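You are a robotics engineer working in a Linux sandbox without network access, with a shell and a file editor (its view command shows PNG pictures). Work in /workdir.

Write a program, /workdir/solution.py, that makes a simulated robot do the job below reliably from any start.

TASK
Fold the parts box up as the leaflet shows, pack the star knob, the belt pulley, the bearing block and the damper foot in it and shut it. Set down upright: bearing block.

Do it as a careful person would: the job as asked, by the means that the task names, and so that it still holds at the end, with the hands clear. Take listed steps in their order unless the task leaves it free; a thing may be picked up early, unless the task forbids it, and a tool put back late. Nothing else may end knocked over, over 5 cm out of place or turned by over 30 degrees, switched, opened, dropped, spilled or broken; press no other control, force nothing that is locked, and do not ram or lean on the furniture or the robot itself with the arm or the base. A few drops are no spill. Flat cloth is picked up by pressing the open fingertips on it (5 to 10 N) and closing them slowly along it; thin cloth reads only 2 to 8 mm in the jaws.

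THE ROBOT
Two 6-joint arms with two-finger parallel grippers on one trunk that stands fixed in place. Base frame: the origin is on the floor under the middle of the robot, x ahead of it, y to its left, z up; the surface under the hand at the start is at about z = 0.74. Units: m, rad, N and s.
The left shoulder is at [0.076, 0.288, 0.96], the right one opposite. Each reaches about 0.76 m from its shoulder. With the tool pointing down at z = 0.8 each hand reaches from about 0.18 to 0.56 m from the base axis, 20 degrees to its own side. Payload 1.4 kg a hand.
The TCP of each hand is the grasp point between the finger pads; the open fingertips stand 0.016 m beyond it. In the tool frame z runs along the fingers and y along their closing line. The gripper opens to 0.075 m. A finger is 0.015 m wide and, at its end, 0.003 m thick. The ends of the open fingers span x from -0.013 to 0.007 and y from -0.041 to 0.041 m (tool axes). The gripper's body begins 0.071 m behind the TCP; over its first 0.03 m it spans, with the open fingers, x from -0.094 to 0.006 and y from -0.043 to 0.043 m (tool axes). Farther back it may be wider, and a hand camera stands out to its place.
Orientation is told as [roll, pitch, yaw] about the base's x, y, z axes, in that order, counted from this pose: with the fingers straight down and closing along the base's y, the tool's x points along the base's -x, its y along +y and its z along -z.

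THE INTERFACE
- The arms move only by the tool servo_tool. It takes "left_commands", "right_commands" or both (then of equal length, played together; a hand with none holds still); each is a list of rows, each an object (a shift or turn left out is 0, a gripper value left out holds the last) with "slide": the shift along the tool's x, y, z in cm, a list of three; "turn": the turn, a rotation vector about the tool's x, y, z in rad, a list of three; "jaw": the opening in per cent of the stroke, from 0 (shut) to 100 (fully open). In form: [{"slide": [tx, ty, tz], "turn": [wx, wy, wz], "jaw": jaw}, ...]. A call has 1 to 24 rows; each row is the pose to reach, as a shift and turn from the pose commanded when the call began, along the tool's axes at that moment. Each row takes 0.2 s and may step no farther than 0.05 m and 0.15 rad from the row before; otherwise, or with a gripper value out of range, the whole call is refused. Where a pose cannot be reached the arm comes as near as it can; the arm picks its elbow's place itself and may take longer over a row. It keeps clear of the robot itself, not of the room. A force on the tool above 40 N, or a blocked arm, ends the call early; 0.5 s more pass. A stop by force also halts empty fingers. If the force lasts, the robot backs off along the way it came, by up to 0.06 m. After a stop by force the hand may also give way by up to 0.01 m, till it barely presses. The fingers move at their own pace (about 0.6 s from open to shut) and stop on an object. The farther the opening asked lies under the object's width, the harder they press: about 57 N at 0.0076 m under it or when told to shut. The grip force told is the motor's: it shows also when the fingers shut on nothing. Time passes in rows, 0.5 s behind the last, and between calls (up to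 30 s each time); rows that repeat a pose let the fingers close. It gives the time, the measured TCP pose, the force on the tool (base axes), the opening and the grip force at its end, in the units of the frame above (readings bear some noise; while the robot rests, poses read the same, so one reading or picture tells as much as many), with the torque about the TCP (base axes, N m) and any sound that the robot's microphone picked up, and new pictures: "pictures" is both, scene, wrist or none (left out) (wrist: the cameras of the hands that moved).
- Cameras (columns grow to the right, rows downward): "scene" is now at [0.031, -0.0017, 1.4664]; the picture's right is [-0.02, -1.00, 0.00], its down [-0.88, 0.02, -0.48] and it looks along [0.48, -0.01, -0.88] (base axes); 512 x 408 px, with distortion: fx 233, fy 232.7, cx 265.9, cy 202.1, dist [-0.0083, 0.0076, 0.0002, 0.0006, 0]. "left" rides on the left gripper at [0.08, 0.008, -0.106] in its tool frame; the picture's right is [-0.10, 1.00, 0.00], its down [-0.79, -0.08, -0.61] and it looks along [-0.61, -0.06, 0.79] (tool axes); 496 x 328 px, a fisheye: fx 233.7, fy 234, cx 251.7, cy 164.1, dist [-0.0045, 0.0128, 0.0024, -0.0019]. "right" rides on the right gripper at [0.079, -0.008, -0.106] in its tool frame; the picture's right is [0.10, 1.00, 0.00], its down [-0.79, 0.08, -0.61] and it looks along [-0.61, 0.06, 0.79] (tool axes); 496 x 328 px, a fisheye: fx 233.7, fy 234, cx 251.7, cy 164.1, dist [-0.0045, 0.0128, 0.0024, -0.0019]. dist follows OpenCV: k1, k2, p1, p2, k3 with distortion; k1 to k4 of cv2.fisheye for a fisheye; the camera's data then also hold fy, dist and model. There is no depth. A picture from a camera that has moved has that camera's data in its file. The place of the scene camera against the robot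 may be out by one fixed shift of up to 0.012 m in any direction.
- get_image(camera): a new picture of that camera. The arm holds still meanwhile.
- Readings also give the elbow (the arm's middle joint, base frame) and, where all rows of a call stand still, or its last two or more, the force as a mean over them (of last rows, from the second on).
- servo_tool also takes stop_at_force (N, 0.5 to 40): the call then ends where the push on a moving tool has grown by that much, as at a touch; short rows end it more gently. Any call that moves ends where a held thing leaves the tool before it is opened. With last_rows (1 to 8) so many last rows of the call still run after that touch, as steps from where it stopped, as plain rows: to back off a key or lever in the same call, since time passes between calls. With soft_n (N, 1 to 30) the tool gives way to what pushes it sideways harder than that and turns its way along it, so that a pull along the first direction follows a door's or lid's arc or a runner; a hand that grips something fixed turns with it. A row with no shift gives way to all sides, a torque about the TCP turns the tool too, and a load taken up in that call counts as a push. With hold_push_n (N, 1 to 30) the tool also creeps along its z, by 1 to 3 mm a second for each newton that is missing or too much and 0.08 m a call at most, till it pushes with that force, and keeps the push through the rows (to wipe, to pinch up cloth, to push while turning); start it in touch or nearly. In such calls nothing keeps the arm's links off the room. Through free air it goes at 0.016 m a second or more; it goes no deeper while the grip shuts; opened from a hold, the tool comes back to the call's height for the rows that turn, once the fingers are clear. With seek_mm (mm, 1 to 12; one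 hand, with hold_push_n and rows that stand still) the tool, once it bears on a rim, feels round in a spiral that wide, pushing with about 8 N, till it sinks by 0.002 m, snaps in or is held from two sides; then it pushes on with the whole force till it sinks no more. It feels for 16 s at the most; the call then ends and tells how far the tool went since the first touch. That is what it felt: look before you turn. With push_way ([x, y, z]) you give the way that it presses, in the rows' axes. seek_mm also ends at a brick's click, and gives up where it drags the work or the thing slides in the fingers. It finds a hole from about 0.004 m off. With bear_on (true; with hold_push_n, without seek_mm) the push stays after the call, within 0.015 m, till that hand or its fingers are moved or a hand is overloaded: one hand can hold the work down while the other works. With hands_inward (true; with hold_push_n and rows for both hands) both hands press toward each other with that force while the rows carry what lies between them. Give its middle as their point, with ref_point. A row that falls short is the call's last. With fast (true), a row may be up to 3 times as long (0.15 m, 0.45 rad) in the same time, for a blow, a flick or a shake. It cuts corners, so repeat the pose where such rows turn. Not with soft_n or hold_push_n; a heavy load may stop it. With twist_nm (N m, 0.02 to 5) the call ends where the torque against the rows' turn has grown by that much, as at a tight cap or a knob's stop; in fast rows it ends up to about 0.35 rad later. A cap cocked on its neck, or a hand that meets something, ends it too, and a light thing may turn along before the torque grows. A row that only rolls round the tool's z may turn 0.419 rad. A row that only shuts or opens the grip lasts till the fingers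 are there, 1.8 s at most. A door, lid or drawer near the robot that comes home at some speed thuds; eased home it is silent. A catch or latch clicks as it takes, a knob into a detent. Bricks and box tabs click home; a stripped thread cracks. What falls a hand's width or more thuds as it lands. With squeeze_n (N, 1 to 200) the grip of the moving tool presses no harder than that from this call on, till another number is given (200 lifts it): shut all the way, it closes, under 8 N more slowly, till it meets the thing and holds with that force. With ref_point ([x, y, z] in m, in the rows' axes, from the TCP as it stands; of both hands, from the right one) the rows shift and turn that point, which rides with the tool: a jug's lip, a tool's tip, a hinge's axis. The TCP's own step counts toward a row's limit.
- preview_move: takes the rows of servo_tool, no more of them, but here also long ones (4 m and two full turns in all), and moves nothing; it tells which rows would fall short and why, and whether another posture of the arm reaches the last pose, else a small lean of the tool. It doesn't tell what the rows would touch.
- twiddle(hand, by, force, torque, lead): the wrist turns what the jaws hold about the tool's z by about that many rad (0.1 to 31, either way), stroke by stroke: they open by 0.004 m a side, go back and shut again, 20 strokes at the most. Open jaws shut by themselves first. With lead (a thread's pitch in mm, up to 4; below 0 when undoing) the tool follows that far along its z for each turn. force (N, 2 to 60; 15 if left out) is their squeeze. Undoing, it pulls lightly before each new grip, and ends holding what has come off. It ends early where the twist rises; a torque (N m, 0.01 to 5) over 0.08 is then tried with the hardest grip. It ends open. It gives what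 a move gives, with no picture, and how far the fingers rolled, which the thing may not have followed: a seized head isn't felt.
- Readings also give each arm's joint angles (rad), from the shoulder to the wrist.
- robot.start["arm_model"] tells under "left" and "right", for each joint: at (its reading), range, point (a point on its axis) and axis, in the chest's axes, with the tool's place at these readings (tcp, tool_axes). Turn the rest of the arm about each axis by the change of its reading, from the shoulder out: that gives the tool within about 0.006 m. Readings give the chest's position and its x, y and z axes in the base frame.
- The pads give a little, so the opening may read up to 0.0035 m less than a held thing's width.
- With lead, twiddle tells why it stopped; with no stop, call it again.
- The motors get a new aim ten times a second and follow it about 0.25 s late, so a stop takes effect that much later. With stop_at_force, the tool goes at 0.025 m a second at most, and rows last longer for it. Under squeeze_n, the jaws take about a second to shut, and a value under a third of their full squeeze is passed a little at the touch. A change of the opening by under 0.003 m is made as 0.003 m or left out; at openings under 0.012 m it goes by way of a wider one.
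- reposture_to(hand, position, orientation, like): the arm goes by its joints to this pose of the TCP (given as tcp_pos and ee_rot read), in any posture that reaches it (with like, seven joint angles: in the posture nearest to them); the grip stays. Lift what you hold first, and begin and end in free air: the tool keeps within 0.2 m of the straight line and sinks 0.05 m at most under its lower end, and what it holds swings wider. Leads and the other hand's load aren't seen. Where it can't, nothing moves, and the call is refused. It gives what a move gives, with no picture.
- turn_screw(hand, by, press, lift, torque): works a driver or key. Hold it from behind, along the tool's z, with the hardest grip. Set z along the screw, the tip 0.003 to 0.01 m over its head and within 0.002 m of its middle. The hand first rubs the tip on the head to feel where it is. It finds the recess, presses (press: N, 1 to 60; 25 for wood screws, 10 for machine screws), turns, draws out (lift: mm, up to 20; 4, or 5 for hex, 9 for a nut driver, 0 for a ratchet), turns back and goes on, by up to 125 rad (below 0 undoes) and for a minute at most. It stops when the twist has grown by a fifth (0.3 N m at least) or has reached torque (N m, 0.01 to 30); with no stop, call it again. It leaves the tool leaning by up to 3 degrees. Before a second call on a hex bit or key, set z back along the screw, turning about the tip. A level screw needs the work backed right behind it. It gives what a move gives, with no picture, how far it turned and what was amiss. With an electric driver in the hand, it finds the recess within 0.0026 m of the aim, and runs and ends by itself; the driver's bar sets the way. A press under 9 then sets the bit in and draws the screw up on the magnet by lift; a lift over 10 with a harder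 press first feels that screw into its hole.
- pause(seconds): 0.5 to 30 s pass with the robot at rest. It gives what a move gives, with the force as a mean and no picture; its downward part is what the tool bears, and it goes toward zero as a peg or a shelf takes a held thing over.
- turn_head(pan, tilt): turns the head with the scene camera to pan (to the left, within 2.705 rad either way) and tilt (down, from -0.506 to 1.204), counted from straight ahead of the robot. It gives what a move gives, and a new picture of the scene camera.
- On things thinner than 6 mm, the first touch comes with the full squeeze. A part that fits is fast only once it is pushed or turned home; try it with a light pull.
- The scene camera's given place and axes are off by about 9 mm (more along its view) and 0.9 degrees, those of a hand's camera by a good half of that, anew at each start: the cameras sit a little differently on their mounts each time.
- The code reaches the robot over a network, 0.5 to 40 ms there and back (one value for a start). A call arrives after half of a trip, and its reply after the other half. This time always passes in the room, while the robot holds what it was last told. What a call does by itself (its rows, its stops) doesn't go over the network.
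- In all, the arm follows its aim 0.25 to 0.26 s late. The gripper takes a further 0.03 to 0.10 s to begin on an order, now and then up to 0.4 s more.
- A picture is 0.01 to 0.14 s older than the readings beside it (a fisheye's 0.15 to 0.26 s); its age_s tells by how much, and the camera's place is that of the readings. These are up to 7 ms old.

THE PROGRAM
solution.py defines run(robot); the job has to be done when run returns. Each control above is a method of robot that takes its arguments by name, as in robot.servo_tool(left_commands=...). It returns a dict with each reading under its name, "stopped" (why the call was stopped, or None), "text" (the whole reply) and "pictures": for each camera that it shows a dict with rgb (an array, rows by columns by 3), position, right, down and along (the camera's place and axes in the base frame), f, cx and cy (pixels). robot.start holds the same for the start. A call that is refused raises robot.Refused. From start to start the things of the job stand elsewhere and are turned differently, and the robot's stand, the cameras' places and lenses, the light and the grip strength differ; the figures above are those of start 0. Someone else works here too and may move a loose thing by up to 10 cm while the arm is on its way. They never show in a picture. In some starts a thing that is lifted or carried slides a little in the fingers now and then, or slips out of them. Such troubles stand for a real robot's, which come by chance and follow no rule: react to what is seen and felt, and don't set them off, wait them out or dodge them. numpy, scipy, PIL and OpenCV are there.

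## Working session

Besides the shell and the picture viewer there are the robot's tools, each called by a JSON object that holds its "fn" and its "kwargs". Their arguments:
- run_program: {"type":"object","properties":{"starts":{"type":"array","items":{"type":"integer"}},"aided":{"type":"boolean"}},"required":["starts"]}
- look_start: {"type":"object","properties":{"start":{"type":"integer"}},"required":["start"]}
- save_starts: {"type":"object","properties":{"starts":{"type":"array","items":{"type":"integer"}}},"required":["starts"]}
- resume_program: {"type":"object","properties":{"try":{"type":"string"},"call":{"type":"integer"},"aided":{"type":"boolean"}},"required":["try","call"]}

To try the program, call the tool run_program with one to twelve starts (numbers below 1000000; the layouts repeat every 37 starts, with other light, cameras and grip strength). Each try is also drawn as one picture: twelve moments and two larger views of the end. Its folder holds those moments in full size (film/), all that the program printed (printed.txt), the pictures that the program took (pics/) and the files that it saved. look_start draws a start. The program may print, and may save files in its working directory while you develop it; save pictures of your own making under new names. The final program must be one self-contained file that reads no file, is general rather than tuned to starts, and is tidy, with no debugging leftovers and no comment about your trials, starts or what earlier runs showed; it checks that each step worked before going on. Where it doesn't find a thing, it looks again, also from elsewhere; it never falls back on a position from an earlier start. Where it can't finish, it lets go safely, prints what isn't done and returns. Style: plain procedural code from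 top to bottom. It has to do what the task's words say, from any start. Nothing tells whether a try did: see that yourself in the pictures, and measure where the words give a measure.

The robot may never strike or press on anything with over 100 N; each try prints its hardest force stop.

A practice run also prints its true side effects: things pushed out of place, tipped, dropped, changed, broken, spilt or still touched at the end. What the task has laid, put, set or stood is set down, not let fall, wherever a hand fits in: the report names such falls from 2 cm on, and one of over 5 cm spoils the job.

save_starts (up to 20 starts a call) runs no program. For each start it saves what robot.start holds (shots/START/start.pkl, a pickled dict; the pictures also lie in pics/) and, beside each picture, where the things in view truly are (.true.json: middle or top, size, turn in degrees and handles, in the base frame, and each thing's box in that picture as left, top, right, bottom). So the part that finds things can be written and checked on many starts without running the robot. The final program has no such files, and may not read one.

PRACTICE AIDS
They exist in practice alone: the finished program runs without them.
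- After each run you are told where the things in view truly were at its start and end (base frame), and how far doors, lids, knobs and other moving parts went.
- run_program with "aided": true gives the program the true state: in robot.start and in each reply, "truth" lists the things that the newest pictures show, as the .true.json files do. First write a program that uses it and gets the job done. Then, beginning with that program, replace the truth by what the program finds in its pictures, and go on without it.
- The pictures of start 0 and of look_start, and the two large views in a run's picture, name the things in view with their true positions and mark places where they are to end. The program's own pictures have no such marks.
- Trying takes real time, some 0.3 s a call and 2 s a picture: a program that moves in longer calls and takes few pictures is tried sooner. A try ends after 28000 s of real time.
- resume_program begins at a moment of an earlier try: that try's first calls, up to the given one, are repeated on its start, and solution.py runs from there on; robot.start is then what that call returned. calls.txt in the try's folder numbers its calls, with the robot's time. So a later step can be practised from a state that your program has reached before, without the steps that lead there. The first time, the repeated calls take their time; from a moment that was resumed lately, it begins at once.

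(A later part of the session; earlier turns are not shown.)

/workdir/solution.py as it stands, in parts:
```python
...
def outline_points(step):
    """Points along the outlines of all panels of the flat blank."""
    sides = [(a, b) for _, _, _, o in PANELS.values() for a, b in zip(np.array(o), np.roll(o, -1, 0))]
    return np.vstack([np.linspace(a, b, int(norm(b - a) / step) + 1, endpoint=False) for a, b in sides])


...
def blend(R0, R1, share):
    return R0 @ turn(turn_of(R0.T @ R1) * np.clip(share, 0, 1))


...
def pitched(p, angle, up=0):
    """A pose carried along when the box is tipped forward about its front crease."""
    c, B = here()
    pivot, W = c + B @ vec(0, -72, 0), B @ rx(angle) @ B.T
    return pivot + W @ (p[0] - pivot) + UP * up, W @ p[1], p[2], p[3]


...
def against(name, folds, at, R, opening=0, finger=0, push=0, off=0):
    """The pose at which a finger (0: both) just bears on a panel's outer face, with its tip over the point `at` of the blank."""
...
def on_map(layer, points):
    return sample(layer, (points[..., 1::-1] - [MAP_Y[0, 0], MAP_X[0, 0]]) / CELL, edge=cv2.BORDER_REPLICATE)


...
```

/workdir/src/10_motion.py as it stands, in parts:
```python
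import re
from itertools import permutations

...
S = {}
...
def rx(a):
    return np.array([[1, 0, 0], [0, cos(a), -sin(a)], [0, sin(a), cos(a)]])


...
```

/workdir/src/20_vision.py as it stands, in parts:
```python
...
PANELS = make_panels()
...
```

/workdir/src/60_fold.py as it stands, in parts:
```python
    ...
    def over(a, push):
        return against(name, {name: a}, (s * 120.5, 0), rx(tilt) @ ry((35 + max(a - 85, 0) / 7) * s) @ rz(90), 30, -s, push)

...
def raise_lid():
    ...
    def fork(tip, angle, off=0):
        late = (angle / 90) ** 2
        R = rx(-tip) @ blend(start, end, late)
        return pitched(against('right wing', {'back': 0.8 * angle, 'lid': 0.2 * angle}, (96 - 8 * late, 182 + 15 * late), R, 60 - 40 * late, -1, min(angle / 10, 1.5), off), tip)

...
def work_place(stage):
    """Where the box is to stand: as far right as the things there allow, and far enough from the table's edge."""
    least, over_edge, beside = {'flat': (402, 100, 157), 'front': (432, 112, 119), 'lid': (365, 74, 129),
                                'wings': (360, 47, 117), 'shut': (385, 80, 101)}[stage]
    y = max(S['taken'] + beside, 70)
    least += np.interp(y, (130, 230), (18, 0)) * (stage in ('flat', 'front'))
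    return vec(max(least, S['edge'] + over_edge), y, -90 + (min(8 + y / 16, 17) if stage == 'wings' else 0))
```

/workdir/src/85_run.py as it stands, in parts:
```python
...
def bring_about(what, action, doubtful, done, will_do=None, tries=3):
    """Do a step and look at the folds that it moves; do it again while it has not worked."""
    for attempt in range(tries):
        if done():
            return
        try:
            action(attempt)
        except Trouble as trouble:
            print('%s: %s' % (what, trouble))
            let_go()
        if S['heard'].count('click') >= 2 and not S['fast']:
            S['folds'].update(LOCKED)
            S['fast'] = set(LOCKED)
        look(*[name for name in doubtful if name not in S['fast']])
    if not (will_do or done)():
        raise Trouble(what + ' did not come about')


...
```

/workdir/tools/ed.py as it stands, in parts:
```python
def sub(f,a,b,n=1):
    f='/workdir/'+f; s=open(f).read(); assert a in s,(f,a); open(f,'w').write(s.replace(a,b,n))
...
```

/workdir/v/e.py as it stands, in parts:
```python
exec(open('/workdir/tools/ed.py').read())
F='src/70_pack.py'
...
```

```bash
cd /workdir && for n in 1244 1334 1370 1485 1540 2100; do sed -n ${n}p solution.py | awk '{print length($0)": "$0}'; done; grep -n -A14 "def make_marks" src/20_vision.py; grep -n "least_squares" src/*.py tools/*.py | head
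```

```text
152:     clear = [on_map(S['clear'], (c + np.insert(outline_points(30), 2, 0, 1) @ B.T)[None]).min() for c, B in map(box_frame, work_place('flat') + shifts)]
153:     go(hand, *[arc(a, 34, 0, 4.5) for a in range(45, 80, 10)], *[over(a, 5.5) for a in range(85, 136, 10)], over(147, 10), over(156, 11.5), STAY, step=8)
154:     sweep = easiest(hand, [sweeping(*c) for c in ((0, 0), (6, 0), (6, 15), (12, 10), (-4, -10))[attempt:]], lambda at: [at(a) for a in (10, 50, 90, 150)])
153:     R = easiest(hand, [rx(t) @ ry(-SIDE[hand] * (out + t / 2)) @ rz(90) for t in (0, 5, 10, 15, 20)], lambda R: [pose((x, -68, z), R) for z in (45, 80)])
177:         return pitched(against('right wing', {'back': 0.8 * angle, 'lid': 0.2 * angle}, (96 - 8 * late, 182 + 15 * late), R, 60 - 40 * late, -1, min(angle / 10, 1.5), off), tip)
153:     play((122, rest, 0, 3, 0, 0, 6), (122, 83, 2, 3, 0, 0, 4), (123, 105, 4.5, 3, 0, 0, 2), (125, 105, 4.5, 3, 0, 1, 0), (127, 105, 4.5, 1.5, 9, 2.5, 0))
45:def make_marks():
46-    """Short pieces of the dark lines on the blank: (panel, kind, middle, direction, half length)."""
47-    lines = []
48-    for name, (parent, at, way, outline) in PANELS.items():
49-        hinges = [(vec(*p[1]), vec(*p[2])) for p in PANELS.values() if p[0] == name]
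50-        if parent:
51-            a, b = vec(*outline[0], 3), vec(*outline[-1], 3)
52-            lines.append((name, 'twin' if name in ('rim', 'inner') else 'crease', a + unit(b - a) * 6, b - unit(b - a) * 6))
53-            for a, b in zip(np.array(outline[:-1]), np.array(outline[1:])):
54-                if norm(b - a) > 12 and not any(abs((a - h) @ w) + abs((b - h) @ w) < 0.1 for h, w in hinges):
55-                    lines.append((name, 'edge', vec(*a, 1.5), vec(*b, 1.5)))
56-    for s in (1, -1):
57-        lines.append(('floor', 'slot', vec(33 * s, -64.6, 2.2), vec(64 * s, -64.6, 2.2)))
58-    marks = []
59-    for name, kind, a, b in lines:
src/10_motion.py:8:from scipy.optimize import least_squares
tools/al0.py:4:from scipy.optimize import least_squares
tools/al0.py:62:        o=least_squares(f,x0,loss='cauchy',x_scale=[.001]*3+[.005]*3);x=o.x
tools/t2.py:28:        o=least_squares(lambda x:np.r_[res(x,mode).ravel(),x[:6]/.04,x[6:9]/.003,x[9:12]/.006,x[12:15]/.0005,x[15:]/.1],np.zeros(19),loss='soft_l1',f_scale=1.5)
tools/t3.py:22:    o=least_squares(lambda x:(proj(setpose(cc,cc['position']+x,camR(cc)),tips)-uv).ravel(),np.zeros(3),x_scale=.001)
```

```bash
cd /workdir && python - <<'E'
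exec(open('/workdir/tools/ed.py').read())
sub('src/10_motion.py',"import re\nfrom itertools",'''"""Fold the parts box, pack the four parts in it and shut it.

Lengths are in mm, forces in N and angles in degrees (joint angles in rad). S holds all that is known of the robot and the scene.
"""
import re
from itertools''')
sub('src/10_motion.py',"from scipy.optimize import least_squares\n","")
sub('src/20_vision.py',"""    for name, (parent, at, way, outline) in PANELS.items():
        hinges""","""    for name, (parent, _, _, outline) in PANELS.items():
        hinges""")
sub('src/57_blank.py',"""    clear = [on_map(S['clear'], (c + np.insert(outline_points(30), 2, 0, 1) @ B.T)[None]).min() for c, B in map(box_frame, work_place('flat') + shifts)]
""","""    outline = np.insert(outline_points(30), 2, 0, 1)
    clear = [on_map(S['clear'], (c + outline @ B.T)[None]).min() for c, B in map(box_frame, work_place('flat') + shifts)]
""")
f='src/60_fold.py'
sub(f,"for a in range(85, 136, 10)], over(147, 10),","for a in range(85, 136, 10)],\n       over(147, 10),")
sub(f,"(-4, -10))[attempt:]], lambda at:","(-4, -10))[attempt:]],\n                    lambda at:")
sub(f,"for t in (0, 5, 10, 15, 20)], lambda R:","for t in (0, 5, 10, 15, 20)],\n                lambda R:")
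sub(f,"""        R = rx(-tip) @ blend(start, end, late)
        return pitched(against('right wing', {'back': 0.8 * angle, 'lid': 0.2 * angle}, (96""","""        R, folds = rx(-tip) @ blend(start, end, late), {'back': 0.8 * angle, 'lid': 0.2 * angle}
        return pitched(against('right wing', folds, (96""")
sub('src/80_shut.py',"(123, 105, 4.5, 3, 0, 0, 2), (125,","(123, 105, 4.5, 3, 0, 0, 2),\n         (125,")
sub('src/85_run.py',"""    except Trouble as trouble:
        print('Stopped""","""    except (Trouble, ValueError) as trouble:
        print('Stopped""")
E
tools/final.sh && python tools/lint.py | head -12; sed -n 1,14p solution.py; cp solution.py old/final_150.py
```

```text
  2267  15654 110470 solution.py
unused top ['run']
dupes []
unused in fold_side {'attempt'}
unused in roll_front {'attempt'}
unused in fold_back_ear {'attempt'}
unused in fold_lid {'attempt'}
unused in shut_lid {'attempt'}
S keys once []
long []
words [(256, '"""name: (parent, point on the hinge, way the panel runs from it, outline starting and end'), (2249, 'def run(robot):')]
prints ["print('packing: %s' % trouble)", "print('%s: %s' % (what, trouble))", "print('The box is folded, packed and shut.')", "print('Stopped, as %s. Not done: %s.' % (trouble, ', '.join(name for name, _ in steps)))", "print('The hands could not be drawn back: %s' % trouble)"]
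"""Fold the parts box, pack the four parts in it and shut it.

Lengths are in mm, forces in N and angles in degrees (joint angles in rad). S holds all that is known of the robot and the scene.
"""
import re
from itertools import permutations

import numpy as np
import cv2
from numpy.lib.stride_tricks import sliding_window_view
from scipy.ndimage import gaussian_filter1d, maximum_filter1d
from scipy.spatial.transform import Rotation as Rot

SIDE = {'left': 1, 'right': -1}
```

{"fn": "run_program", "kwargs": {"starts": [181,182,183,184,185,186,187,188,189,190]}}

```text
start 181: the program ran to its end; ended at 882 s after 378 calls; force stops 0; side effects: none; picture: runs/150_start181/film.png
truly, at the start (base frame, m): parts box middle [0.462, 0.176, 0.741], turned -115.0 degrees; star knob middle [0.487, -0.077, 0.756], turned -94.0 degrees; parts box inside top [0.463, 0.175, 0.743], turned -115.0 degrees; belt pulley middle [0.482, -0.148, 0.755], turned -94.0 degrees; bearing block middle [0.585, -0.084, 0.758], turned -4.0 degrees; damper foot middle [0.579, -0.156, 0.756], turned -94.0 degrees; parts box right front ear middle [0.33, 0.119, 0.741], turned to -0.0 degrees (shut 90.0, open 0.0); parts box right side middle [0.416, 0.078, 0.741], turned to 0.0 degrees (shut 90.0, open 0.0); parts box front wall middle [0.377, 0.215, 0.741], turned to -0.0 degrees (shut 90.0, open 0.0); parts box wall top middle [0.355, 0.226, 0.741], turned to -0.0 degrees (shut 90.0, open 0.0); parts box inner wall middle [0.333, 0.236, 0.741], turned to 0.0 degrees (shut 90.0, open 0.0); blue t-shirt middle [0.488, -0.349, 0.777], its own corners (two of the hem, then the upper outer ends) [[0.464, -0.378, 0.745], [0.475, -0.319, 0.745], [0.458, -0.26, 0.745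], [0.534, -0.395, 0.745]], the middle of its top edge [0.502, -0.322, 0.804], 19% lying open; shirt basket middle [0.48, -0.34, 0.77], turned -90.0 degrees; parts box right back ear middle [0.5, 0.039, 0.741], turned to 0.0 degrees (shut 90.0, open 0.0); order tray middle [0.534, -0.116, 0.747], turned -94.0 degrees; parts box back wall middle [0.546, 0.136, 0.741], turned to -0.0 degrees (shut 90.0, open 0.0)
truly, at the end (base frame, m): parts box inside top [0.386, 0.073, 0.743], turned -87.0 degrees; folded blue t-shirt middle [0.455, 0.595, 0.771], turned -89.0 degrees; folded blue t-shirt middle [0.465, 0.599, 0.75], turned -91.0 degrees; blue t-shirt middle [0.488, -0.349, 0.777], its own corners (two of the hem, then the upper outer ends) [[0.464, -0.378, 0.745], [0.475, -0.319, 0.745], [0.458, -0.26, 0.745], [0.534, -0.395, 0.745]], the middle of its top edge [0.502, -0.322, 0.804], 19% lying open; shirt basket middle [0.48, -0.34, 0.77], turned -90.0 degrees; parts box left side middle [0.38, 0.16, 0.763], turned to 90.3 degrees (shut 90.0, open 0.0); parts box left lid wing middle [0.384, 0.156, 0.765], turned to 87.6 degrees (shut 90.0, open 0.0); parts box wall top middle [0.316, 0.07, 0.785], turned to 89.4 degrees (shut 90.0, open 0.0)
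truly, parts that move: parts box right front ear turns from 90 (shut) to 0 (open) degrees: -0 at the start, -27.9 to 148.1 on the way, 89.5 at the end; parts box right side turns from 90 (shut) to 0 (open) degrees: 0 at the start, 0 to 146.3 on the way, 89.4 at the end; parts box front wall turns from 90 (shut) to 0 (open) degrees: -0 at the start, -0 to 90.8 on the way, 89.3 at the end; parts box wall top turns from 90 (shut) to 0 (open) degrees: -0 at the start, -0 to 97.8 on the way, 89.4 at the end; parts box inner wall turns from 90 (shut) to 0 (open) degrees: 0 at the start, 0 to 108.4 on the way, 89.7 at the end; parts box right back ear turns from 90 (shut) to 0 (open) degrees: 0 at the start, -27.9 to 145.7 on the way, 89.6 at the end; parts box back wall turns from 90 (shut) to 0 (open) degrees: -0 at the start, -0.9 to 90.6 on the way, 90.2 at the end; parts box left front ear turns from 90 (shut) to 0 (open) degrees: -0 at the start, -30.7 to 144.1 on the way, 89.6 at the end
The box is folded, packed and shut.

start 182: the program ran to its end; ended at 874 s after 376 calls; force stops 0; side effects: none; picture: runs/150_start182/film.png
truly, at the start (base frame, m): parts box middle [0.36, 0.185, 0.741], turned -105.0 degrees; star knob middle [0.361, -0.165, 0.756], turned 83.0 degrees; parts box inside top [0.361, 0.185, 0.743], turned -105.0 degrees; belt pulley middle [0.37, -0.094, 0.755], turned 83.0 degrees; bearing block middle [0.264, -0.153, 0.758], turned 173.0 degrees; damper foot middle [0.273, -0.081, 0.756], turned 83.0 degrees; order tray middle [0.316, -0.123, 0.747], turned 83.0 degrees; parts box right side middle [0.331, 0.081, 0.741], turned to 0.0 degrees (shut 90.0, open 0.0); parts box right front ear middle [0.239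, 0.106, 0.741], turned to -0.0 degrees (shut 90.0, open 0.0); parts box front wall middle [0.27, 0.21, 0.741], turned to -0.0 degrees (shut 90.0, open 0.0); parts box wall top middle [0.246, 0.216, 0.741], turned to -0.0 degrees (shut 90.0, open 0.0); parts box right back ear middle [0.421, 0.057, 0.741], turned to 0.0 degrees (shut 90.0, open 0.0); parts box inner wall middle [0.222, 0.223, 0.741], turned to 0.0 degrees (shut 90.0, open 0.0); parts box back wall middle [0.45, 0.161, 0.741], turned to -0.0 degrees (shut 90.0, open 0.0); blue t-shirt middle [0.388, -0.349, 0.777], its own corners (two of the hem, then the upper outer ends) [[0.364, -0.378, 0.745], [0.375, -0.319, 0.745], [0.358, -0.26, 0.745], [0.434, -0.395, 0.745]], the middle of its top edge [0.402, -0.322, 0.804], 19% lying open; shirt basket middle [0.38, -0.34, 0.77], turned -90.0 degrees
truly, at the end (base frame, m): parts box inside top [0.391, 0.078, 0.743], turned -88.0 degrees; folded blue t-shirt middle [0.355, 0.595, 0.771], turned -89.0 degrees; blue t-shirt middle [0.388, -0.349, 0.777], its own corners (two of the hem, then the upper outer ends) [[0.364, -0.378, 0.745], [0.375, -0.319, 0.745], [0.358, -0.26, 0.745], [0.434, -0.395, 0.745]], the middle of its top edge [0.402, -0.322, 0.804], 19% lying open; shirt basket middle [0.38, -0.34, 0.77], turned -90.0 degrees; folded blue t-shirt middle [0.365, 0.599, 0.75], turned -91.0 degrees; parts box left side middle [0.385, 0.165, 0.763], turned to 90.1 degrees (shut 90.0, open 0.0); parts box left lid wing middle [0.389, 0.161, 0.765], turned to 87.5 degrees (shut 90.0, open 0.0); order tray middle [0.316, -0.123, 0.747], turned 83.0 degrees; parts box wall top middle [0.321, 0.075, 0.785], turned to 89.8 degrees (shut 90.0, open 0.0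)
truly, parts that move: parts box right side turns from 90 (shut) to 0 (open) degrees: 0 at the start, 0 to 146.6 on the way, 90.1 at the end; parts box right front ear turns from 90 (shut) to 0 (open) degrees: -0 at the start, -28.1 to 151.3 on the way, 89.5 at the end; parts box front wall turns from 90 (shut) to 0 (open) degrees: -0 at the start, -0 to 90.7 on the way, 89.3 at the end; parts box wall top turns from 90 (shut) to 0 (open) degrees: -0 at the start, -0 to 97 on the way, 89.8 at the end; parts box right back ear turns from 90 (shut) to 0 (open) degrees: 0 at the start, -28 to 145.6 on the way, 89.7 at the end; parts box inner wall turns from 90 (shut) to 0 (open) degrees: 0 at the start, 0 to 101.6 on the way, 89.2 at the end; parts box back wall turns from 90 (shut) to 0 (open) degrees: -0 at the start, -0.8 to 90.6 on the way, 90.2 at the end; parts box left front ear turns from 90 (shut) to 0 (open) degrees: -0 at the start, -35.3 to 144.1 on the way, 89.5 at the end
The box is folded, packed and shut.

start 183: the program ran to its end; ended at 940 s after 399 calls; force stops 0; side effects: none; picture: runs/150_start183/film.png
truly, at the start (base frame, m): parts box middle [0.421, 0.138, 0.741], turned 5.0 degrees; star knob middle [0.275, -0.201, 0.756], turned 7.0 degrees; parts box inside top [0.42, 0.14, 0.743], turned 5.0 degrees; belt pulley middle [0.346, -0.192, 0.755], turned 7.0 degrees; bearing block middle [0.262, -0.104, 0.758], turned 97.0 degrees; damper foot middle [0.334, -0.095, 0.756], turned 7.0 degrees; parts box left side middle [0.313, 0.129, 0.741], turned to 0.0 degrees (shut 90.0, open 0.0); order tray middle [0.304, -0.147, 0.747], turned 7.0 degrees; parts box left front ear middle [0.321, 0.034, 0.741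], turned to -0.0 degrees (shut 90.0, open 0.0); parts box left back ear middle [0.305, 0.221, 0.741], turned to 0.0 degrees (shut 90.0, open 0.0); parts box front wall middle [0.429, 0.046, 0.741], turned to -0.0 degrees (shut 90.0, open 0.0); parts box wall top middle [0.431, 0.021, 0.741], turned to -0.0 degrees (shut 90.0, open 0.0); parts box back wall middle [0.412, 0.231, 0.741], turned to -0.0 degrees (shut 90.0, open 0.0); parts box inner wall middle [0.433, -0.004, 0.741], turned to 0.0 degrees (shut 90.0, open 0.0); parts box left lid wing middle [0.307, 0.313, 0.741], turned to 0.0 degrees (shut 90.0, open 0.0); blue t-shirt middle [0.388, -0.399, 0.777], its own corners (two of the hem, then the upper outer ends) [[0.364, -0.428, 0.745], [0.375, -0.369, 0.745], [0.358, -0.31, 0.745], [0.434, -0.445, 0.745]], the middle of its top edge [0.402, -0.372, 0.804], 19% lying open
truly, at the end (base frame, m): parts box inside top [0.386, 0.076, 0.743], turned -87.0 degrees; folded blue t-shirt middle [0.355, 0.545, 0.771], turned -89.0 degrees; blue t-shirt middle [0.388, -0.399, 0.777], its own corners (two of the hem, then the upper outer ends) [[0.364, -0.428, 0.745], [0.375, -0.369, 0.745], [0.358, -0.31, 0.745], [0.434, -0.445, 0.745]], the middle of its top edge [0.402, -0.372, 0.804], 19% lying open; folded blue t-shirt middle [0.365, 0.549, 0.75], turned -91.0 degrees; shirt basket middle [0.38, -0.39, 0.77], turned -90.0 degrees; order tray middle [0.306, -0.154, 0.747], turned 7.0 degrees; parts box left side middle [0.38, 0.163, 0.763], turned to 89.7 degrees (shut 90.0, open 0.0); parts box left lid wing middle [0.383, 0.159, 0.765], turned to 87.5 degrees (shut 90.0, open 0.0); parts box wall top middle [0.316, 0.073, 0.785], turned to 89.9 degrees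 (shut 90.0, open 0.0)
truly, parts that move: parts box left side turns from 90 (shut) to 0 (open) degrees: 0 at the start, 0 to 147.1 on the way, 89.7 at the end; parts box left front ear turns from 90 (shut) to 0 (open) degrees: -0 at the start, -30.3 to 140.2 on the way, 89.5 at the end; parts box left back ear turns from 90 (shut) to 0 (open) degrees: 0 at the start, -30.2 to 147 on the way, 89.7 at the end; parts box front wall turns from 90 (shut) to 0 (open) degrees: -0 at the start, -0 to 90.8 on the way, 89.3 at the end; parts box wall top turns from 90 (shut) to 0 (open) degrees: -0 at the start, -0.1 to 97.5 on the way, 89.9 at the end; parts box back wall turns from 90 (shut) to 0 (open) degrees: -0 at the start, -0.9 to 90.6 on the way, 90.2 at the end; parts box inner wall turns from 90 (shut) to 0 (open) degrees: 0 at the start, 0 to 108.5 on the way, 89.2 at the end; parts box left lid wing turns from 90 (shut) to 0 (open) degrees: 0 at the start, 0 to 111.3 on the way, 87.5 at the end
The box is folded, packed and shut.

start 184: the program ran to its end; ended at 882 s after 375 calls; force stops 0; side effects: none; picture: runs/150_start184/film.png
truly, at the start (base frame, m): parts box middle [0.451, 0.141, 0.741], turned -108.0 degrees; star knob middle [0.336, -0.122, 0.756], turned -81.0 degrees; parts box inside top [0.452, 0.141, 0.743], turned -108.0 degrees; belt pulley middle [0.347, -0.193, 0.755], turned -81.0 degrees; bearing block middle [0.433, -0.106, 0.758], turned 9.0 degrees; damper foot middle [0.444, -0.177, 0.756], turned -81.0 degrees; parts box right front ear middle [0.327, 0.067, 0.741], turned to -0.0 degrees (shut 90.0, open 0.0); order tray middle [0.391, -0.149, 0.747], turned -81.0 degrees; parts box inner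 wall middle [0.315, 0.184, 0.741], turned to 0.0 degrees (shut 90.0, open 0.0); parts box wall top middle [0.338, 0.177, 0.741], turned to -0.0 degrees (shut 90.0, open 0.0); parts box front wall middle [0.362, 0.169, 0.741], turned to -0.0 degrees (shut 90.0, open 0.0); parts box right side middle [0.418, 0.038, 0.741], turned to 0.0 degrees (shut 90.0, open 0.0); parts box left front ear middle [0.392, 0.273, 0.741], turned to -0.0 degrees (shut 90.0, open 0.0); blue t-shirt middle [0.488, -0.399, 0.777], its own corners (two of the hem, then the upper outer ends) [[0.464, -0.428, 0.745], [0.475, -0.369, 0.745], [0.458, -0.31, 0.745], [0.534, -0.445, 0.745]], the middle of its top edge [0.502, -0.372, 0.804], 19% lying open; parts box right back ear middle [0.506, 0.01, 0.741], turned to 0.0 degrees (shut 90.0, open 0.0); shirt basket middle [0.48, -0.39, 0.77], turned -90.0 degrees
truly, at the end (base frame, m): parts box inside top [0.395, 0.083, 0.743], turned -87.0 degrees; folded blue t-shirt middle [0.455, 0.545, 0.771], turned -89.0 degrees; blue t-shirt middle [0.488, -0.399, 0.777], its own corners (two of the hem, then the upper outer ends) [[0.464, -0.428, 0.745], [0.475, -0.369, 0.745], [0.458, -0.31, 0.745], [0.534, -0.445, 0.745]], the middle of its top edge [0.502, -0.372, 0.804], 19% lying open; shirt basket middle [0.48, -0.39, 0.77], turned -90.0 degrees; folded blue t-shirt middle [0.465, 0.549, 0.75], turned -91.0 degrees; parts box left side middle [0.388, 0.169, 0.763], turned to 89.9 degrees (shut 90.0, open 0.0); parts box left lid wing middle [0.391, 0.166, 0.765], turned to 87.5 degrees (shut 90.0, open 0.0); order tray middle [0.391, -0.149, 0.747], turned -81.0 degrees; parts box wall top middle [0.325, 0.079, 0.785], turned to 89.3 degrees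 (shut 90.0, open 0.0)
truly, parts that move: parts box right front ear turns from 90 (shut) to 0 (open) degrees: -0 at the start, -31.5 to 147.5 on the way, 89.5 at the end; parts box inner wall turns from 90 (shut) to 0 (open) degrees: 0 at the start, 0 to 108.5 on the way, 89.8 at the end; parts box wall top turns from 90 (shut) to 0 (open) degrees: -0 at the start, -0 to 97.3 on the way, 89.3 at the end; parts box front wall turns from 90 (shut) to 0 (open) degrees: -0 at the start, -0 to 90.8 on the way, 89.3 at the end; parts box right side turns from 90 (shut) to 0 (open) degrees: 0 at the start, 0 to 147.4 on the way, 89.4 at the end; parts box left front ear turns from 90 (shut) to 0 (open) degrees: -0 at the start, -26.6 to 146 on the way, 89.5 at the end; parts box right back ear turns from 90 (shut) to 0 (open) degrees: 0 at the start, -31.4 to 141.1 on the way, 89.7 at the end; parts box left side turns from 90 (shut) to 0 (open) degrees: 0 at the start, 0 to 145.6 on the way, 89.9 at the end
The box is folded, packed and shut.

start 185: the program ran to its end; ended at 859 s after 367 calls; force stops 0; side effects: none; picture: runs/150_start185/film.png
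truly, at the start (base frame, m): parts box middle [0.47, 0.082, 0.741], turned -119.0 degrees; star knob middle [0.35, -0.131, 0.756], turned -101.0 degrees; parts box inside top [0.471, 0.082, 0.743], turned -119.0 degrees; belt pulley middle [0.336, -0.201, 0.755], turned -101.0 degrees; bearing block middle [0.446, -0.15, 0.758], turned -11.0 degrees; damper foot middle [0.432, -0.22, 0.756], turned -101.0 degrees; parts box right front ear middle [0.334, 0.035, 0.741], turned to -0.0 degrees (shut 90.0, open 0.0); parts box wall top middle [0.367, 0.14, 0.741], turned to -0.0 degrees (shut 90.0, open 0.0); parts box inner wall middle [0.346, 0.153, 0.741], turned to 0.0 degrees (shut 90.0, open 0.0); parts box front wall middle [0.389, 0.128, 0.741], turned to -0.0 degrees (shut 90.0, open 0.0); order tray middle [0.392, -0.176, 0.747], turned -101.0 degrees; parts box right side middle [0.417, -0.012, 0.741], turned to 0.0 degrees (shut 90.0, open 0.0); parts box left front ear middle [0.44, 0.223, 0.741], turned to -0.0 degrees (shut 90.0, open 0.0); blue t-shirt middle [0.488, -0.449, 0.777], its own corners (two of the hem, then the upper outer ends) [[0.464, -0.478, 0.745], [0.475, -0.419, 0.745], [0.458, -0.36, 0.745], [0.534, -0.495, 0.745]], the middle of its top edge [0.502, -0.422, 0.804], 19% lying open; parts box right back ear middle [0.498, -0.057, 0.741], turned to 0.0 degrees (shut 90.0, open 0.0); parts box left side middle [0.523, 0.177, 0.741], turned to 0.0 degrees (shut 90.0, open 0.0)
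truly, at the end (base frame, m): parts box inside top [0.385, 0.075, 0.743], turned -87.0 degrees; folded blue t-shirt middle [0.455, 0.495, 0.771], turned -89.0 degrees; blue t-shirt middle [0.488, -0.449, 0.777], its own corners (two of the hem, then the upper outer ends) [[0.464, -0.478, 0.745], [0.475, -0.419, 0.745], [0.458, -0.36, 0.745], [0.534, -0.495, 0.745]], the middle of its top edge [0.502, -0.422, 0.804], 19% lying open; folded blue t-shirt middle [0.465, 0.499, 0.75], turned -91.0 degrees; shirt basket middle [0.48, -0.44, 0.77], turned -90.0 degrees; order tray middle [0.392, -0.176, 0.747], turned -101.0 degrees; parts box left side middle [0.38, 0.162, 0.763], turned to 89.9 degrees (shut 90.0, open 0.0); parts box left lid wing middle [0.383, 0.158, 0.765], turned to 87.5 degrees (shut 90.0, open 0.0); parts box wall top middle [0.315, 0.072, 0.785], turned to 88.8 degrees (shut 90.0, open 0.0)
truly, parts that move: parts box right front ear turns from 90 (shut) to 0 (open) degrees: -0 at the start, -29.3 to 151.3 on the way, 89.5 at the end; parts box wall top turns from 90 (shut) to 0 (open) degrees: -0 at the start, -0 to 97.7 on the way, 88.8 at the end; parts box inner wall turns from 90 (shut) to 0 (open) degrees: 0 at the start, 0 to 108.7 on the way, 90.3 at the end; parts box front wall turns from 90 (shut) to 0 (open) degrees: -0 at the start, -0 to 90.7 on the way, 89.3 at the end; parts box right side turns from 90 (shut) to 0 (open) degrees: 0 at the start, 0 to 146.9 on the way, 89.5 at the end; parts box left front ear turns from 90 (shut) to 0 (open) degrees: -0 at the start, -24.3 to 147 on the way, 89.5 at the end; parts box right back ear turns from 90 (shut) to 0 (open) degrees: 0 at the start, -29.2 to 144.8 on the way, 89.7 at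 the end; parts box left side turns from 90 (shut) to 0 (open) degrees: 0 at the start, 0 to 144.7 on the way, 89.9 at the end
The box is folded, packed and shut.

start 186: the program ran to its end; ended at 960 s after 407 calls; force stops 0; side effects: none; picture: runs/150_start186/film.png
truly, at the start (base frame, m): parts box middle [0.495, 0.146, 0.741], turned 1.0 degrees; star knob middle [0.307, -0.128, 0.756], turned -88.0 degrees; parts box inside top [0.495, 0.147, 0.743], turned 1.0 degrees; belt pulley middle [0.31, -0.2, 0.755], turned -88.0 degrees; bearing block middle [0.405, -0.124, 0.758], turned 2.0 degrees; damper foot middle [0.408, -0.196, 0.756], turned -88.0 degrees; parts box left front ear middle [0.389, 0.049, 0.741], turned to -0.0 degrees (shut 90.0, open 0.0); parts box left side middle [0.387, 0.144, 0.741], turned to 0.0 degrees (shut 90.0, open 0.0); parts box front wall middle [0.497, 0.052, 0.741], turned to -0.0 degrees (shut 90.0, open 0.0); parts box left back ear middle [0.386, 0.237, 0.741], turned to 0.0 degrees (shut 90.0, open 0.0); parts box wall top middle [0.497, 0.028, 0.741], turned to -0.0 degrees (shut 90.0, open 0.0); parts box inner wall middle [0.498, 0.003, 0.741], turned to 0.0 degrees (shut 90.0, open 0.0); order tray middle [0.359, -0.162, 0.747], turned -88.0 degrees; parts box back wall middle [0.494, 0.239, 0.741], turned to -0.0 degrees (shut 90.0, open 0.0); parts box left lid wing middle [0.394, 0.328, 0.741], turned to 0.0 degrees (shut 90.0, open 0.0); parts box right front ear middle [0.605, 0.052, 0.741], turned to -0.0 degrees (shut 90.0, open 0.0)
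truly, at the end (base frame, m): parts box inside top [0.381, 0.078, 0.743], turned -88.0 degrees; folded blue t-shirt middle [0.405, 0.545, 0.771], turned -89.0 degrees; blue t-shirt middle [0.438, -0.399, 0.777], its own corners (two of the hem, then the upper outer ends) [[0.414, -0.428, 0.745], [0.425, -0.369, 0.745], [0.408, -0.31, 0.745], [0.484, -0.445, 0.745]], the middle of its top edge [0.452, -0.372, 0.804], 19% lying open; folded blue t-shirt middle [0.415, 0.549, 0.75], turned -91.0 degrees; shirt basket middle [0.43, -0.39, 0.77], turned -90.0 degrees; order tray middle [0.359, -0.162, 0.747], turned -88.0 degrees; parts box left side middle [0.377, 0.164, 0.763], turned to 90.5 degrees (shut 90.0, open 0.0); parts box left lid wing middle [0.38, 0.16, 0.765], turned to 87.6 degrees (shut 90.0, open 0.0); parts box wall top middle [0.311, 0.075, 0.785], turned to 89.6 degrees (shut 90.0, open 0.0)
truly, parts that move: parts box left front ear turns from 90 (shut) to 0 (open) degrees: -0 at the start, -32.5 to 144.5 on the way, 89.6 at the end; parts box left side turns from 90 (shut) to 0 (open) degrees: 0 at the start, 0 to 147.6 on the way, 90.5 at the end; parts box front wall turns from 90 (shut) to 0 (open) degrees: -0 at the start, -0 to 90.8 on the way, 89.3 at the end; parts box left back ear turns from 90 (shut) to 0 (open) degrees: 0 at the start, -32.5 to 148.1 on the way, 89.7 at the end; parts box wall top turns from 90 (shut) to 0 (open) degrees: -0 at the start, -0 to 97.9 on the way, 89.6 at the end; parts box inner wall turns from 90 (shut) to 0 (open) degrees: 0 at the start, 0 to 102.2 on the way, 89.5 at the end; parts box back wall turns from 90 (shut) to 0 (open) degrees: -0 at the start, -0.8 to 90.6 on the way, 90.2 at the end;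 parts box left lid wing turns from 90 (shut) to 0 (open) degrees: 0 at the start, -0.1 to 111.9 on the way, 87.6 at the end
The box is folded, packed and shut.

start 187: the program ran to its end; ended at 980 s after 413 calls; force stops 0; side effects: none; picture: runs/150_start187/film.png
truly, at the start (base frame, m): parts box middle [0.272, 0.135, 0.741], turned -120.0 degrees; star knob middle [0.222, -0.07, 0.756], turned -103.0 degrees; parts box inside top [0.274, 0.134, 0.743], turned -120.0 degrees; belt pulley middle [0.206, -0.14, 0.755], turned -103.0 degrees; bearing block middle [0.318, -0.092, 0.758], turned -13.0 degrees; damper foot middle [0.302, -0.162, 0.756], turned -103.0 degrees; parts box back wall middle [0.353, 0.088, 0.741], turned to -0.0 degrees (shut 90.0, open 0.0); order tray middle [0.263, -0.116, 0.747], turned -103.0 degrees; parts box right side middle [0.217, 0.042, 0.741], turned to 0.0 degrees (shut 90.0, open 0.0); parts box right back ear middle [0.297, -0.005, 0.741], turned to 0.0 degrees (shut 90.0, open 0.0); parts box left side middle [0.327, 0.228, 0.741], turned to 0.0 degrees (shut 90.0, open 0.0); parts box left back ear middle [0.407, 0.181, 0.741], turned to 0.0 degrees (shut 90.0, open 0.0); parts box lid middle [0.428, 0.043, 0.741], turned to 0.0 degrees (shut 90.0, open 0.0); parts box front wall middle [0.192, 0.182, 0.741], turned to -0.0 degrees (shut 90.0, open 0.0); parts box right lid wing middle [0.381, -0.043, 0.741], turned to 0.0 degrees (shut 90.0, open 0.0); parts box wall top middle [0.17, 0.195, 0.741], turned to -0.0 degrees (shut 90.0, open 0.0)
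truly, at the end (base frame, m): parts box inside top [0.378, 0.087, 0.743], turned -86.0 degrees; blue t-shirt middle [0.338, -0.399, 0.777], its own corners (two of the hem, then the upper outer ends) [[0.314, -0.428, 0.745], [0.325, -0.369, 0.745], [0.308, -0.31, 0.745], [0.384, -0.445, 0.745]], the middle of its top edge [0.352, -0.372, 0.804], 19% lying open; folded blue t-shirt middle [0.305, 0.545, 0.771], turned -89.0 degrees; shirt basket middle [0.33, -0.39, 0.77], turned -90.0 degrees; folded blue t-shirt middle [0.315, 0.549, 0.75], turned -91.0 degrees; box leaflet middle [0.571, 0.467, 0.873], turned -92.0 degrees; parts box left side middle [0.37, 0.173, 0.763], turned to 90.0 degrees (shut 90.0, open 0.0); parts box left lid wing middle [0.373, 0.169, 0.765], turned to 87.5 degrees (shut 90.0, open 0.0); order tray middle [0.263, -0.116, 0.747], turned -103.0 degrees; parts box wall top middle [0.308, 0.082, 0.785], turned to 89.1 degrees (shut 90.0, open 0.0)
truly, parts that move: parts box back wall turns from 90 (shut) to 0 (open) degrees: -0 at the start, -0.9 to 90.6 on the way, 90.1 at the end; parts box right side turns from 90 (shut) to 0 (open) degrees: 0 at the start, 0 to 146.9 on the way, 90.8 at the end; parts box right back ear turns from 90 (shut) to 0 (open) degrees: 0 at the start, -29.1 to 151.5 on the way, 89.6 at the end; parts box left side turns from 90 (shut) to 0 (open) degrees: 0 at the start, 0 to 147 on the way, 90 at the end; parts box left back ear turns from 90 (shut) to 0 (open) degrees: 0 at the start, -29.9 to 149.9 on the way, 89.6 at the end; parts box lid turns from 90 (shut) to 0 (open) degrees: 0 at the start, -0.1 to 92.8 on the way, 92.8 at the end; parts box front wall turns from 90 (shut) to 0 (open) degrees: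 -0 at the start, -0 to 90.7 on the way, 89.3 at the end; parts box right lid wing turns from 90 (shut) to 0 (open) degrees: 0 at the start, -1.2 to 113.6 on the way, 87.6 at the end
The box is folded, packed and shut.

start 188: the program ran to its end; ended at 896 s after 382 calls; force stops 0; side effects: none; picture: runs/150_start188/film.png
truly, at the start (base frame, m): parts box middle [0.294, 0.037, 0.741], turned -89.0 degrees; star knob middle [0.437, -0.212, 0.756], turned 103.0 degrees; parts box inside top [0.296, 0.037, 0.743], turned -89.0 degrees; belt pulley middle [0.421, -0.142, 0.755], turned 103.0 degrees; bearing block middle [0.342, -0.235, 0.758], turned -167.0 degrees; damper foot middle [0.325, -0.164, 0.756], turned 103.0 degrees; parts box front wall middle [0.201, 0.035, 0.741], turned to -0.0 degrees (shut 90.0, open 0.0); parts box wall top middle [0.176, 0.035, 0.741], turned to -0.0 degrees (shut 90.0, open 0.0); blue t-shirt middle [0.388, -0.449, 0.777], its own corners (two of the hem, then the upper outer ends) [[0.364, -0.478, 0.745], [0.375, -0.419, 0.745], [0.358, -0.36, 0.745], [0.434, -0.495, 0.745]], the middle of its top edge [0.402, -0.422, 0.804], 19% lying open; parts box right side middle [0.296, -0.072, 0.741], turned to 0.0 degrees (shut 90.0, open 0.0); order tray middle [0.38, -0.188, 0.747], turned 103.0 degrees; parts box inner wall middle [0.151, 0.034, 0.741], turned to -0.0 degrees (shut 90.0, open 0.0); parts box left side middle [0.292, 0.145, 0.741], turned to 0.0 degrees (shut 90.0, open 0.0); parts box back wall middle [0.387, 0.038, 0.741], turned to -0.0 degrees (shut 90.0, open 0.0); parts box right front ear middle [0.201, -0.073, 0.741], turned to -0.0 degrees (shut 90.0, open 0.0); shirt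 basket middle [0.38, -0.44, 0.77], turned -90.0 degrees
truly, at the end (base frame, m): parts box inside top [0.378, 0.084, 0.743], turned -86.0 degrees; folded blue t-shirt middle [0.355, 0.495, 0.771], turned -89.0 degrees; blue t-shirt middle [0.388, -0.449, 0.777], its own corners (two of the hem, then the upper outer ends) [[0.364, -0.478, 0.745], [0.375, -0.419, 0.745], [0.358, -0.36, 0.745], [0.434, -0.495, 0.745]], the middle of its top edge [0.402, -0.422, 0.804], 19% lying open; shirt basket middle [0.38, -0.44, 0.77], turned -90.0 degrees; folded blue t-shirt middle [0.365, 0.499, 0.75], turned -91.0 degrees; order tray middle [0.38, -0.188, 0.747], turned 103.0 degrees; parts box left side middle [0.371, 0.17, 0.763], turned to 90.3 degrees (shut 90.0, open 0.0); parts box left lid wing middle [0.374, 0.167, 0.765], turned to 87.5 degrees (shut 90.0, open 0.0); parts box wall top middle [0.308, 0.08, 0.785], turned to 89.6 degrees (shut 90.0, open 0.0)
truly, parts that move: parts box front wall turns from 90 (shut) to 0 (open) degrees: -0 at the start, -0 to 90.7 on the way, 89.3 at the end; parts box wall top turns from 90 (shut) to 0 (open) degrees: -0 at the start, -0 to 97.8 on the way, 89.6 at the end; parts box right side turns from 90 (shut) to 0 (open) degrees: 0 at the start, 0 to 153.8 on the way, 90.2 at the end; parts box inner wall turns from 90 (shut) to 0 (open) degrees: -0 at the start, -0 to 104.6 on the way, 89.4 at the end; parts box left side turns from 90 (shut) to 0 (open) degrees: 0 at the start, 0 to 147.2 on the way, 90.3 at the end; parts box back wall turns from 90 (shut) to 0 (open) degrees: -0 at the start, -0.9 to 90.6 on the way, 90.4 at the end; parts box right front ear turns from 90 (shut) to 0 (open) degrees: -0 at the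 start, -55.9 to 148 on the way, 89.5 at the end; parts box left front ear turns from 90 (shut) to 0 (open) degrees: -0 at the start, -30.5 to 143.9 on the way, 89.6 at the end
The box is folded, packed and shut.

start 189: the program ran to its end; ended at 894 s after 380 calls; force stops 0; side effects: none; picture: runs/150_start189/film.png
truly, at the start (base frame, m): parts box middle [0.31, 0.089, 0.741], turned -96.0 degrees; star knob middle [0.239, -0.101, 0.756], turned -91.0 degrees; parts box inside top [0.312, 0.088, 0.743], turned -96.0 degrees; belt pulley middle [0.238, -0.173, 0.755], turned -91.0 degrees; bearing block middle [0.337, -0.102, 0.758], turned -1.0 degrees; damper foot middle [0.336, -0.174, 0.756], turned -91.0 degrees; parts box back wall middle [0.403, 0.078, 0.741], turned to -0.0 degrees (shut 90.0, open 0.0); parts box left side middle [0.322, 0.196, 0.741], turned to 0.0 degrees (shut 90.0, open 0.0); parts box front wall middle [0.218, 0.099, 0.741], turned to -0.0 degrees (shut 90.0, open 0.0); parts box right side middle [0.299, -0.019, 0.741], turned to 0.0 degrees (shut 90.0, open 0.0); order tray middle [0.288, -0.138, 0.747], turned -91.0 degrees; parts box left back ear middle [0.414, 0.186, 0.741], turned to 0.0 degrees (shut 90.0, open 0.0); parts box wall top middle [0.193, 0.102, 0.741], turned to -0.0 degrees (shut 90.0, open 0.0); parts box right back ear middle [0.391, -0.029, 0.741], turned to 0.0 degrees (shut 90.0, open 0.0); parts box left front ear middle [0.227, 0.206, 0.741], turned to -0.0 degrees (shut 90.0, open 0.0); parts box inner wall middle [0.169, 0.104, 0.741], turned to -0.0 degrees (shut 90.0, open 0.0)
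truly, at the end (base frame, m): parts box inside top [0.388, 0.076, 0.743], turned -87.0 degrees; folded blue t-shirt middle [0.355, 0.545, 0.771], turned -89.0 degrees; blue t-shirt middle [0.388, -0.399, 0.777], its own corners (two of the hem, then the upper outer ends) [[0.364, -0.428, 0.745], [0.375, -0.369, 0.745], [0.358, -0.31, 0.745], [0.434, -0.445, 0.745]], the middle of its top edge [0.402, -0.372, 0.804], 19% lying open; folded blue t-shirt middle [0.365, 0.549, 0.75], turned -91.0 degrees; shirt basket middle [0.38, -0.39, 0.77], turned -90.0 degrees; parts box left side middle [0.382, 0.162, 0.763], turned to 90.5 degrees (shut 90.0, open 0.0); order tray middle [0.288, -0.138, 0.747], turned -91.0 degrees; box leaflet middle [0.626, 0.476, 0.873], turned -85.0 degrees; parts box wall top middle [0.317, 0.073, 0.785], turned to 89.1 degrees (shut 90.0, open 0.0)
truly, parts that move: parts box back wall turns from 90 (shut) to 0 (open) degrees: -0 at the start, -0.8 to 90.6 on the way, 90.3 at the end; parts box left side turns from 90 (shut) to 0 (open) degrees: 0 at the start, 0 to 145.7 on the way, 90.5 at the end; parts box front wall turns from 90 (shut) to 0 (open) degrees: -0 at the start, -0 to 90.7 on the way, 89.3 at the end; parts box right side turns from 90 (shut) to 0 (open) degrees: 0 at the start, 0 to 147.6 on the way, 90 at the end; parts box left back ear turns from 90 (shut) to 0 (open) degrees: 0 at the start, -26.9 to 149.9 on the way, 89.7 at the end; parts box wall top turns from 90 (shut) to 0 (open) degrees: -0 at the start, -0 to 90.9 on the way, 89.1 at the end; parts box right back ear turns from 90 (shut) to 0 (open) degrees: 0 at the start, -32.5 to 148 on the way, 89.7 at the end; parts box left front ear turns from 90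 (shut) to 0 (open) degrees: -0 at the start, -27 to 146.3 on the way, 89.6 at the end
The box is folded, packed and shut.

start 190: the program ran to its end; ended at 918 s after 399 calls; force stops 0; side effects: none; picture: runs/150_start190/film.png
truly, at the start (base frame, m): parts box middle [0.302, 0.289, 0.741], turned -108.0 degrees; star knob middle [0.417, 0.046, 0.756], turned -98.0 degrees; parts box inside top [0.304, 0.288, 0.743], turned -108.0 degrees; belt pulley middle [0.407, -0.026, 0.755], turned -98.0 degrees; bearing block middle [0.514, 0.032, 0.758], turned -8.0 degrees; damper foot middle [0.504, -0.039, 0.756], turned -98.0 degrees; blue t-shirt middle [0.388, -0.249, 0.777], its own corners (two of the hem, then the upper outer ends) [[0.364, -0.278, 0.745], [0.375, -0.219, 0.745], [0.358, -0.16, 0.745], [0.434, -0.295, 0.745]], the middle of its top edge [0.402, -0.222, 0.804], 19% lying open; shirt basket middle [0.38, -0.24, 0.77], turned -90.0 degrees; parts box right side middle [0.269, 0.186, 0.741], turned to 0.0 degrees (shut 90.0, open 0.0); parts box back wall middle [0.391, 0.26, 0.741], turned to -0.0 degrees (shut 90.0, open 0.0); parts box front wall middle [0.213, 0.318, 0.741], turned to -0.0 degrees (shut 90.0, open 0.0); parts box right back ear middle [0.357, 0.158, 0.741], turned to 0.0 degrees (shut 90.0, open 0.0); parts box right front ear middle [0.178, 0.216, 0.741], turned to -0.0 degrees (shut 90.0, open 0.0); parts box wall top middle [0.19, 0.325, 0.741], turned to -0.0 degrees (shut 90.0, open 0.0); parts box left side middle [0.335, 0.392, 0.741], turned to 0.0 degrees (shut 90.0, open 0.0); parts box inner wall middle [0.166, 0.333, 0.741], turned to -0.0 degrees (shut 90.0, open 0.0)
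truly, at the end (base frame, m): parts box inside top [0.39, 0.198, 0.743], turned -86.0 degrees; parts box left side middle [0.383, 0.284, 0.763], turned to 90.2 degrees (shut 90.0, open 0.0); parts box left lid wing middle [0.386, 0.281, 0.765], turned to 87.5 degrees (shut 90.0, open 0.0); folded blue t-shirt middle [0.355, 0.695, 0.771], turned -89.0 degrees; blue t-shirt middle [0.388, -0.249, 0.777], its own corners (two of the hem, then the upper outer ends) [[0.364, -0.278, 0.745], [0.375, -0.219, 0.745], [0.358, -0.16, 0.745], [0.434, -0.295, 0.745]], the middle of its top edge [0.402, -0.222, 0.804], 19% lying open; parts box wall top middle [0.32, 0.194, 0.785], turned to 88.9 degrees (shut 90.0, open 0.0); folded blue t-shirt middle [0.365, 0.7, 0.75], turned -91.0 degrees; parts box front wall middle [0.316, 0.193, 0.763], turned to 89.3 degrees (shut 90.0, open 0.0); shirt basket middle [0.38, -0.24, 0.77], turned -90.0 degrees; parts box lid middle [0.393, 0.198, 0.781], turned to 92.4 degrees (shut 90.0, open 0.0); parts box back wall middle [0.459, 0.203, 0.763], turned to 90.4 degrees (shut 90.0, open 0.0); parts box right side middle [0.394, 0.112, 0.763], turned to 89.6 degrees (shut 90.0, open 0.0)
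truly, parts that move: parts box right side turns from 90 (shut) to 0 (open) degrees: 0 at the start, 0 to 146.7 on the way, 89.6 at the end; parts box back wall turns from 90 (shut) to 0 (open) degrees: -0 at the start, -0.8 to 90.6 on the way, 90.4 at the end; parts box front wall turns from 90 (shut) to 0 (open) degrees: -0 at the start, -0 to 90.9 on the way, 89.3 at the end; parts box right back ear turns from 90 (shut) to 0 (open) degrees: 0 at the start, -28.4 to 143.9 on the way, 89.8 at the end; parts box right front ear turns from 90 (shut) to 0 (open) degrees: -0 at the start, -28.4 to 144.4 on the way, 89.5 at the end; parts box wall top turns from 90 (shut) to 0 (open) degrees: -0 at the start, -0 to 97.8 on the way, 88.9 at the end; parts box left side turns from 90 (shut) to 0 (open) degrees: 0 at the start, 0 to 146.5 on the way, 90.2 at the end; parts box inner wall turns from 90 (shut) to 0 (open) degrees: -0 at the start, -0 to 108.9 on the way, 90.2 at the end
packing: the star knob is not between the fingers
The box is folded, packed and shut.
```

```bash
cd /workdir; cmp solution.py old/final_150.py && echo same; ls runs/150_start181 runs/150_start181/film; ls runs/150_start181/pics | tail -22; tail -5 runs/150_start181/calls.txt | cut -c1-200
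```

```text
same
runs/150_start181:
calls.txt
film
film.png
pics
printed.txt
solution.py

runs/150_start181/film:
00_0s.png
01_44s.png
02_68s.png
03_115s.png
04_163s.png
05_210s.png
06_295s.png
07_371s.png
08_518s.png
09_700s.png
10_779s.png
11_882s.png
378_right.json
378_right.png
380_left.json
380_left.png
380_right.json
380_right.png
391_left.json
391_left.png
391_right.json
391_right.png
393_left.json
393_left.png
393_right.json
393_right.png
425_left.json
425_left.png
425_right.json
425_right.png
427_left.json
427_left.png
427_right.json
427_right.png
374 866.5 s servo_tool
375 867.5 s servo_tool
376 869.6 s servo_tool
377 870.6 s servo_tool
378 881.5 s servo_tool
```

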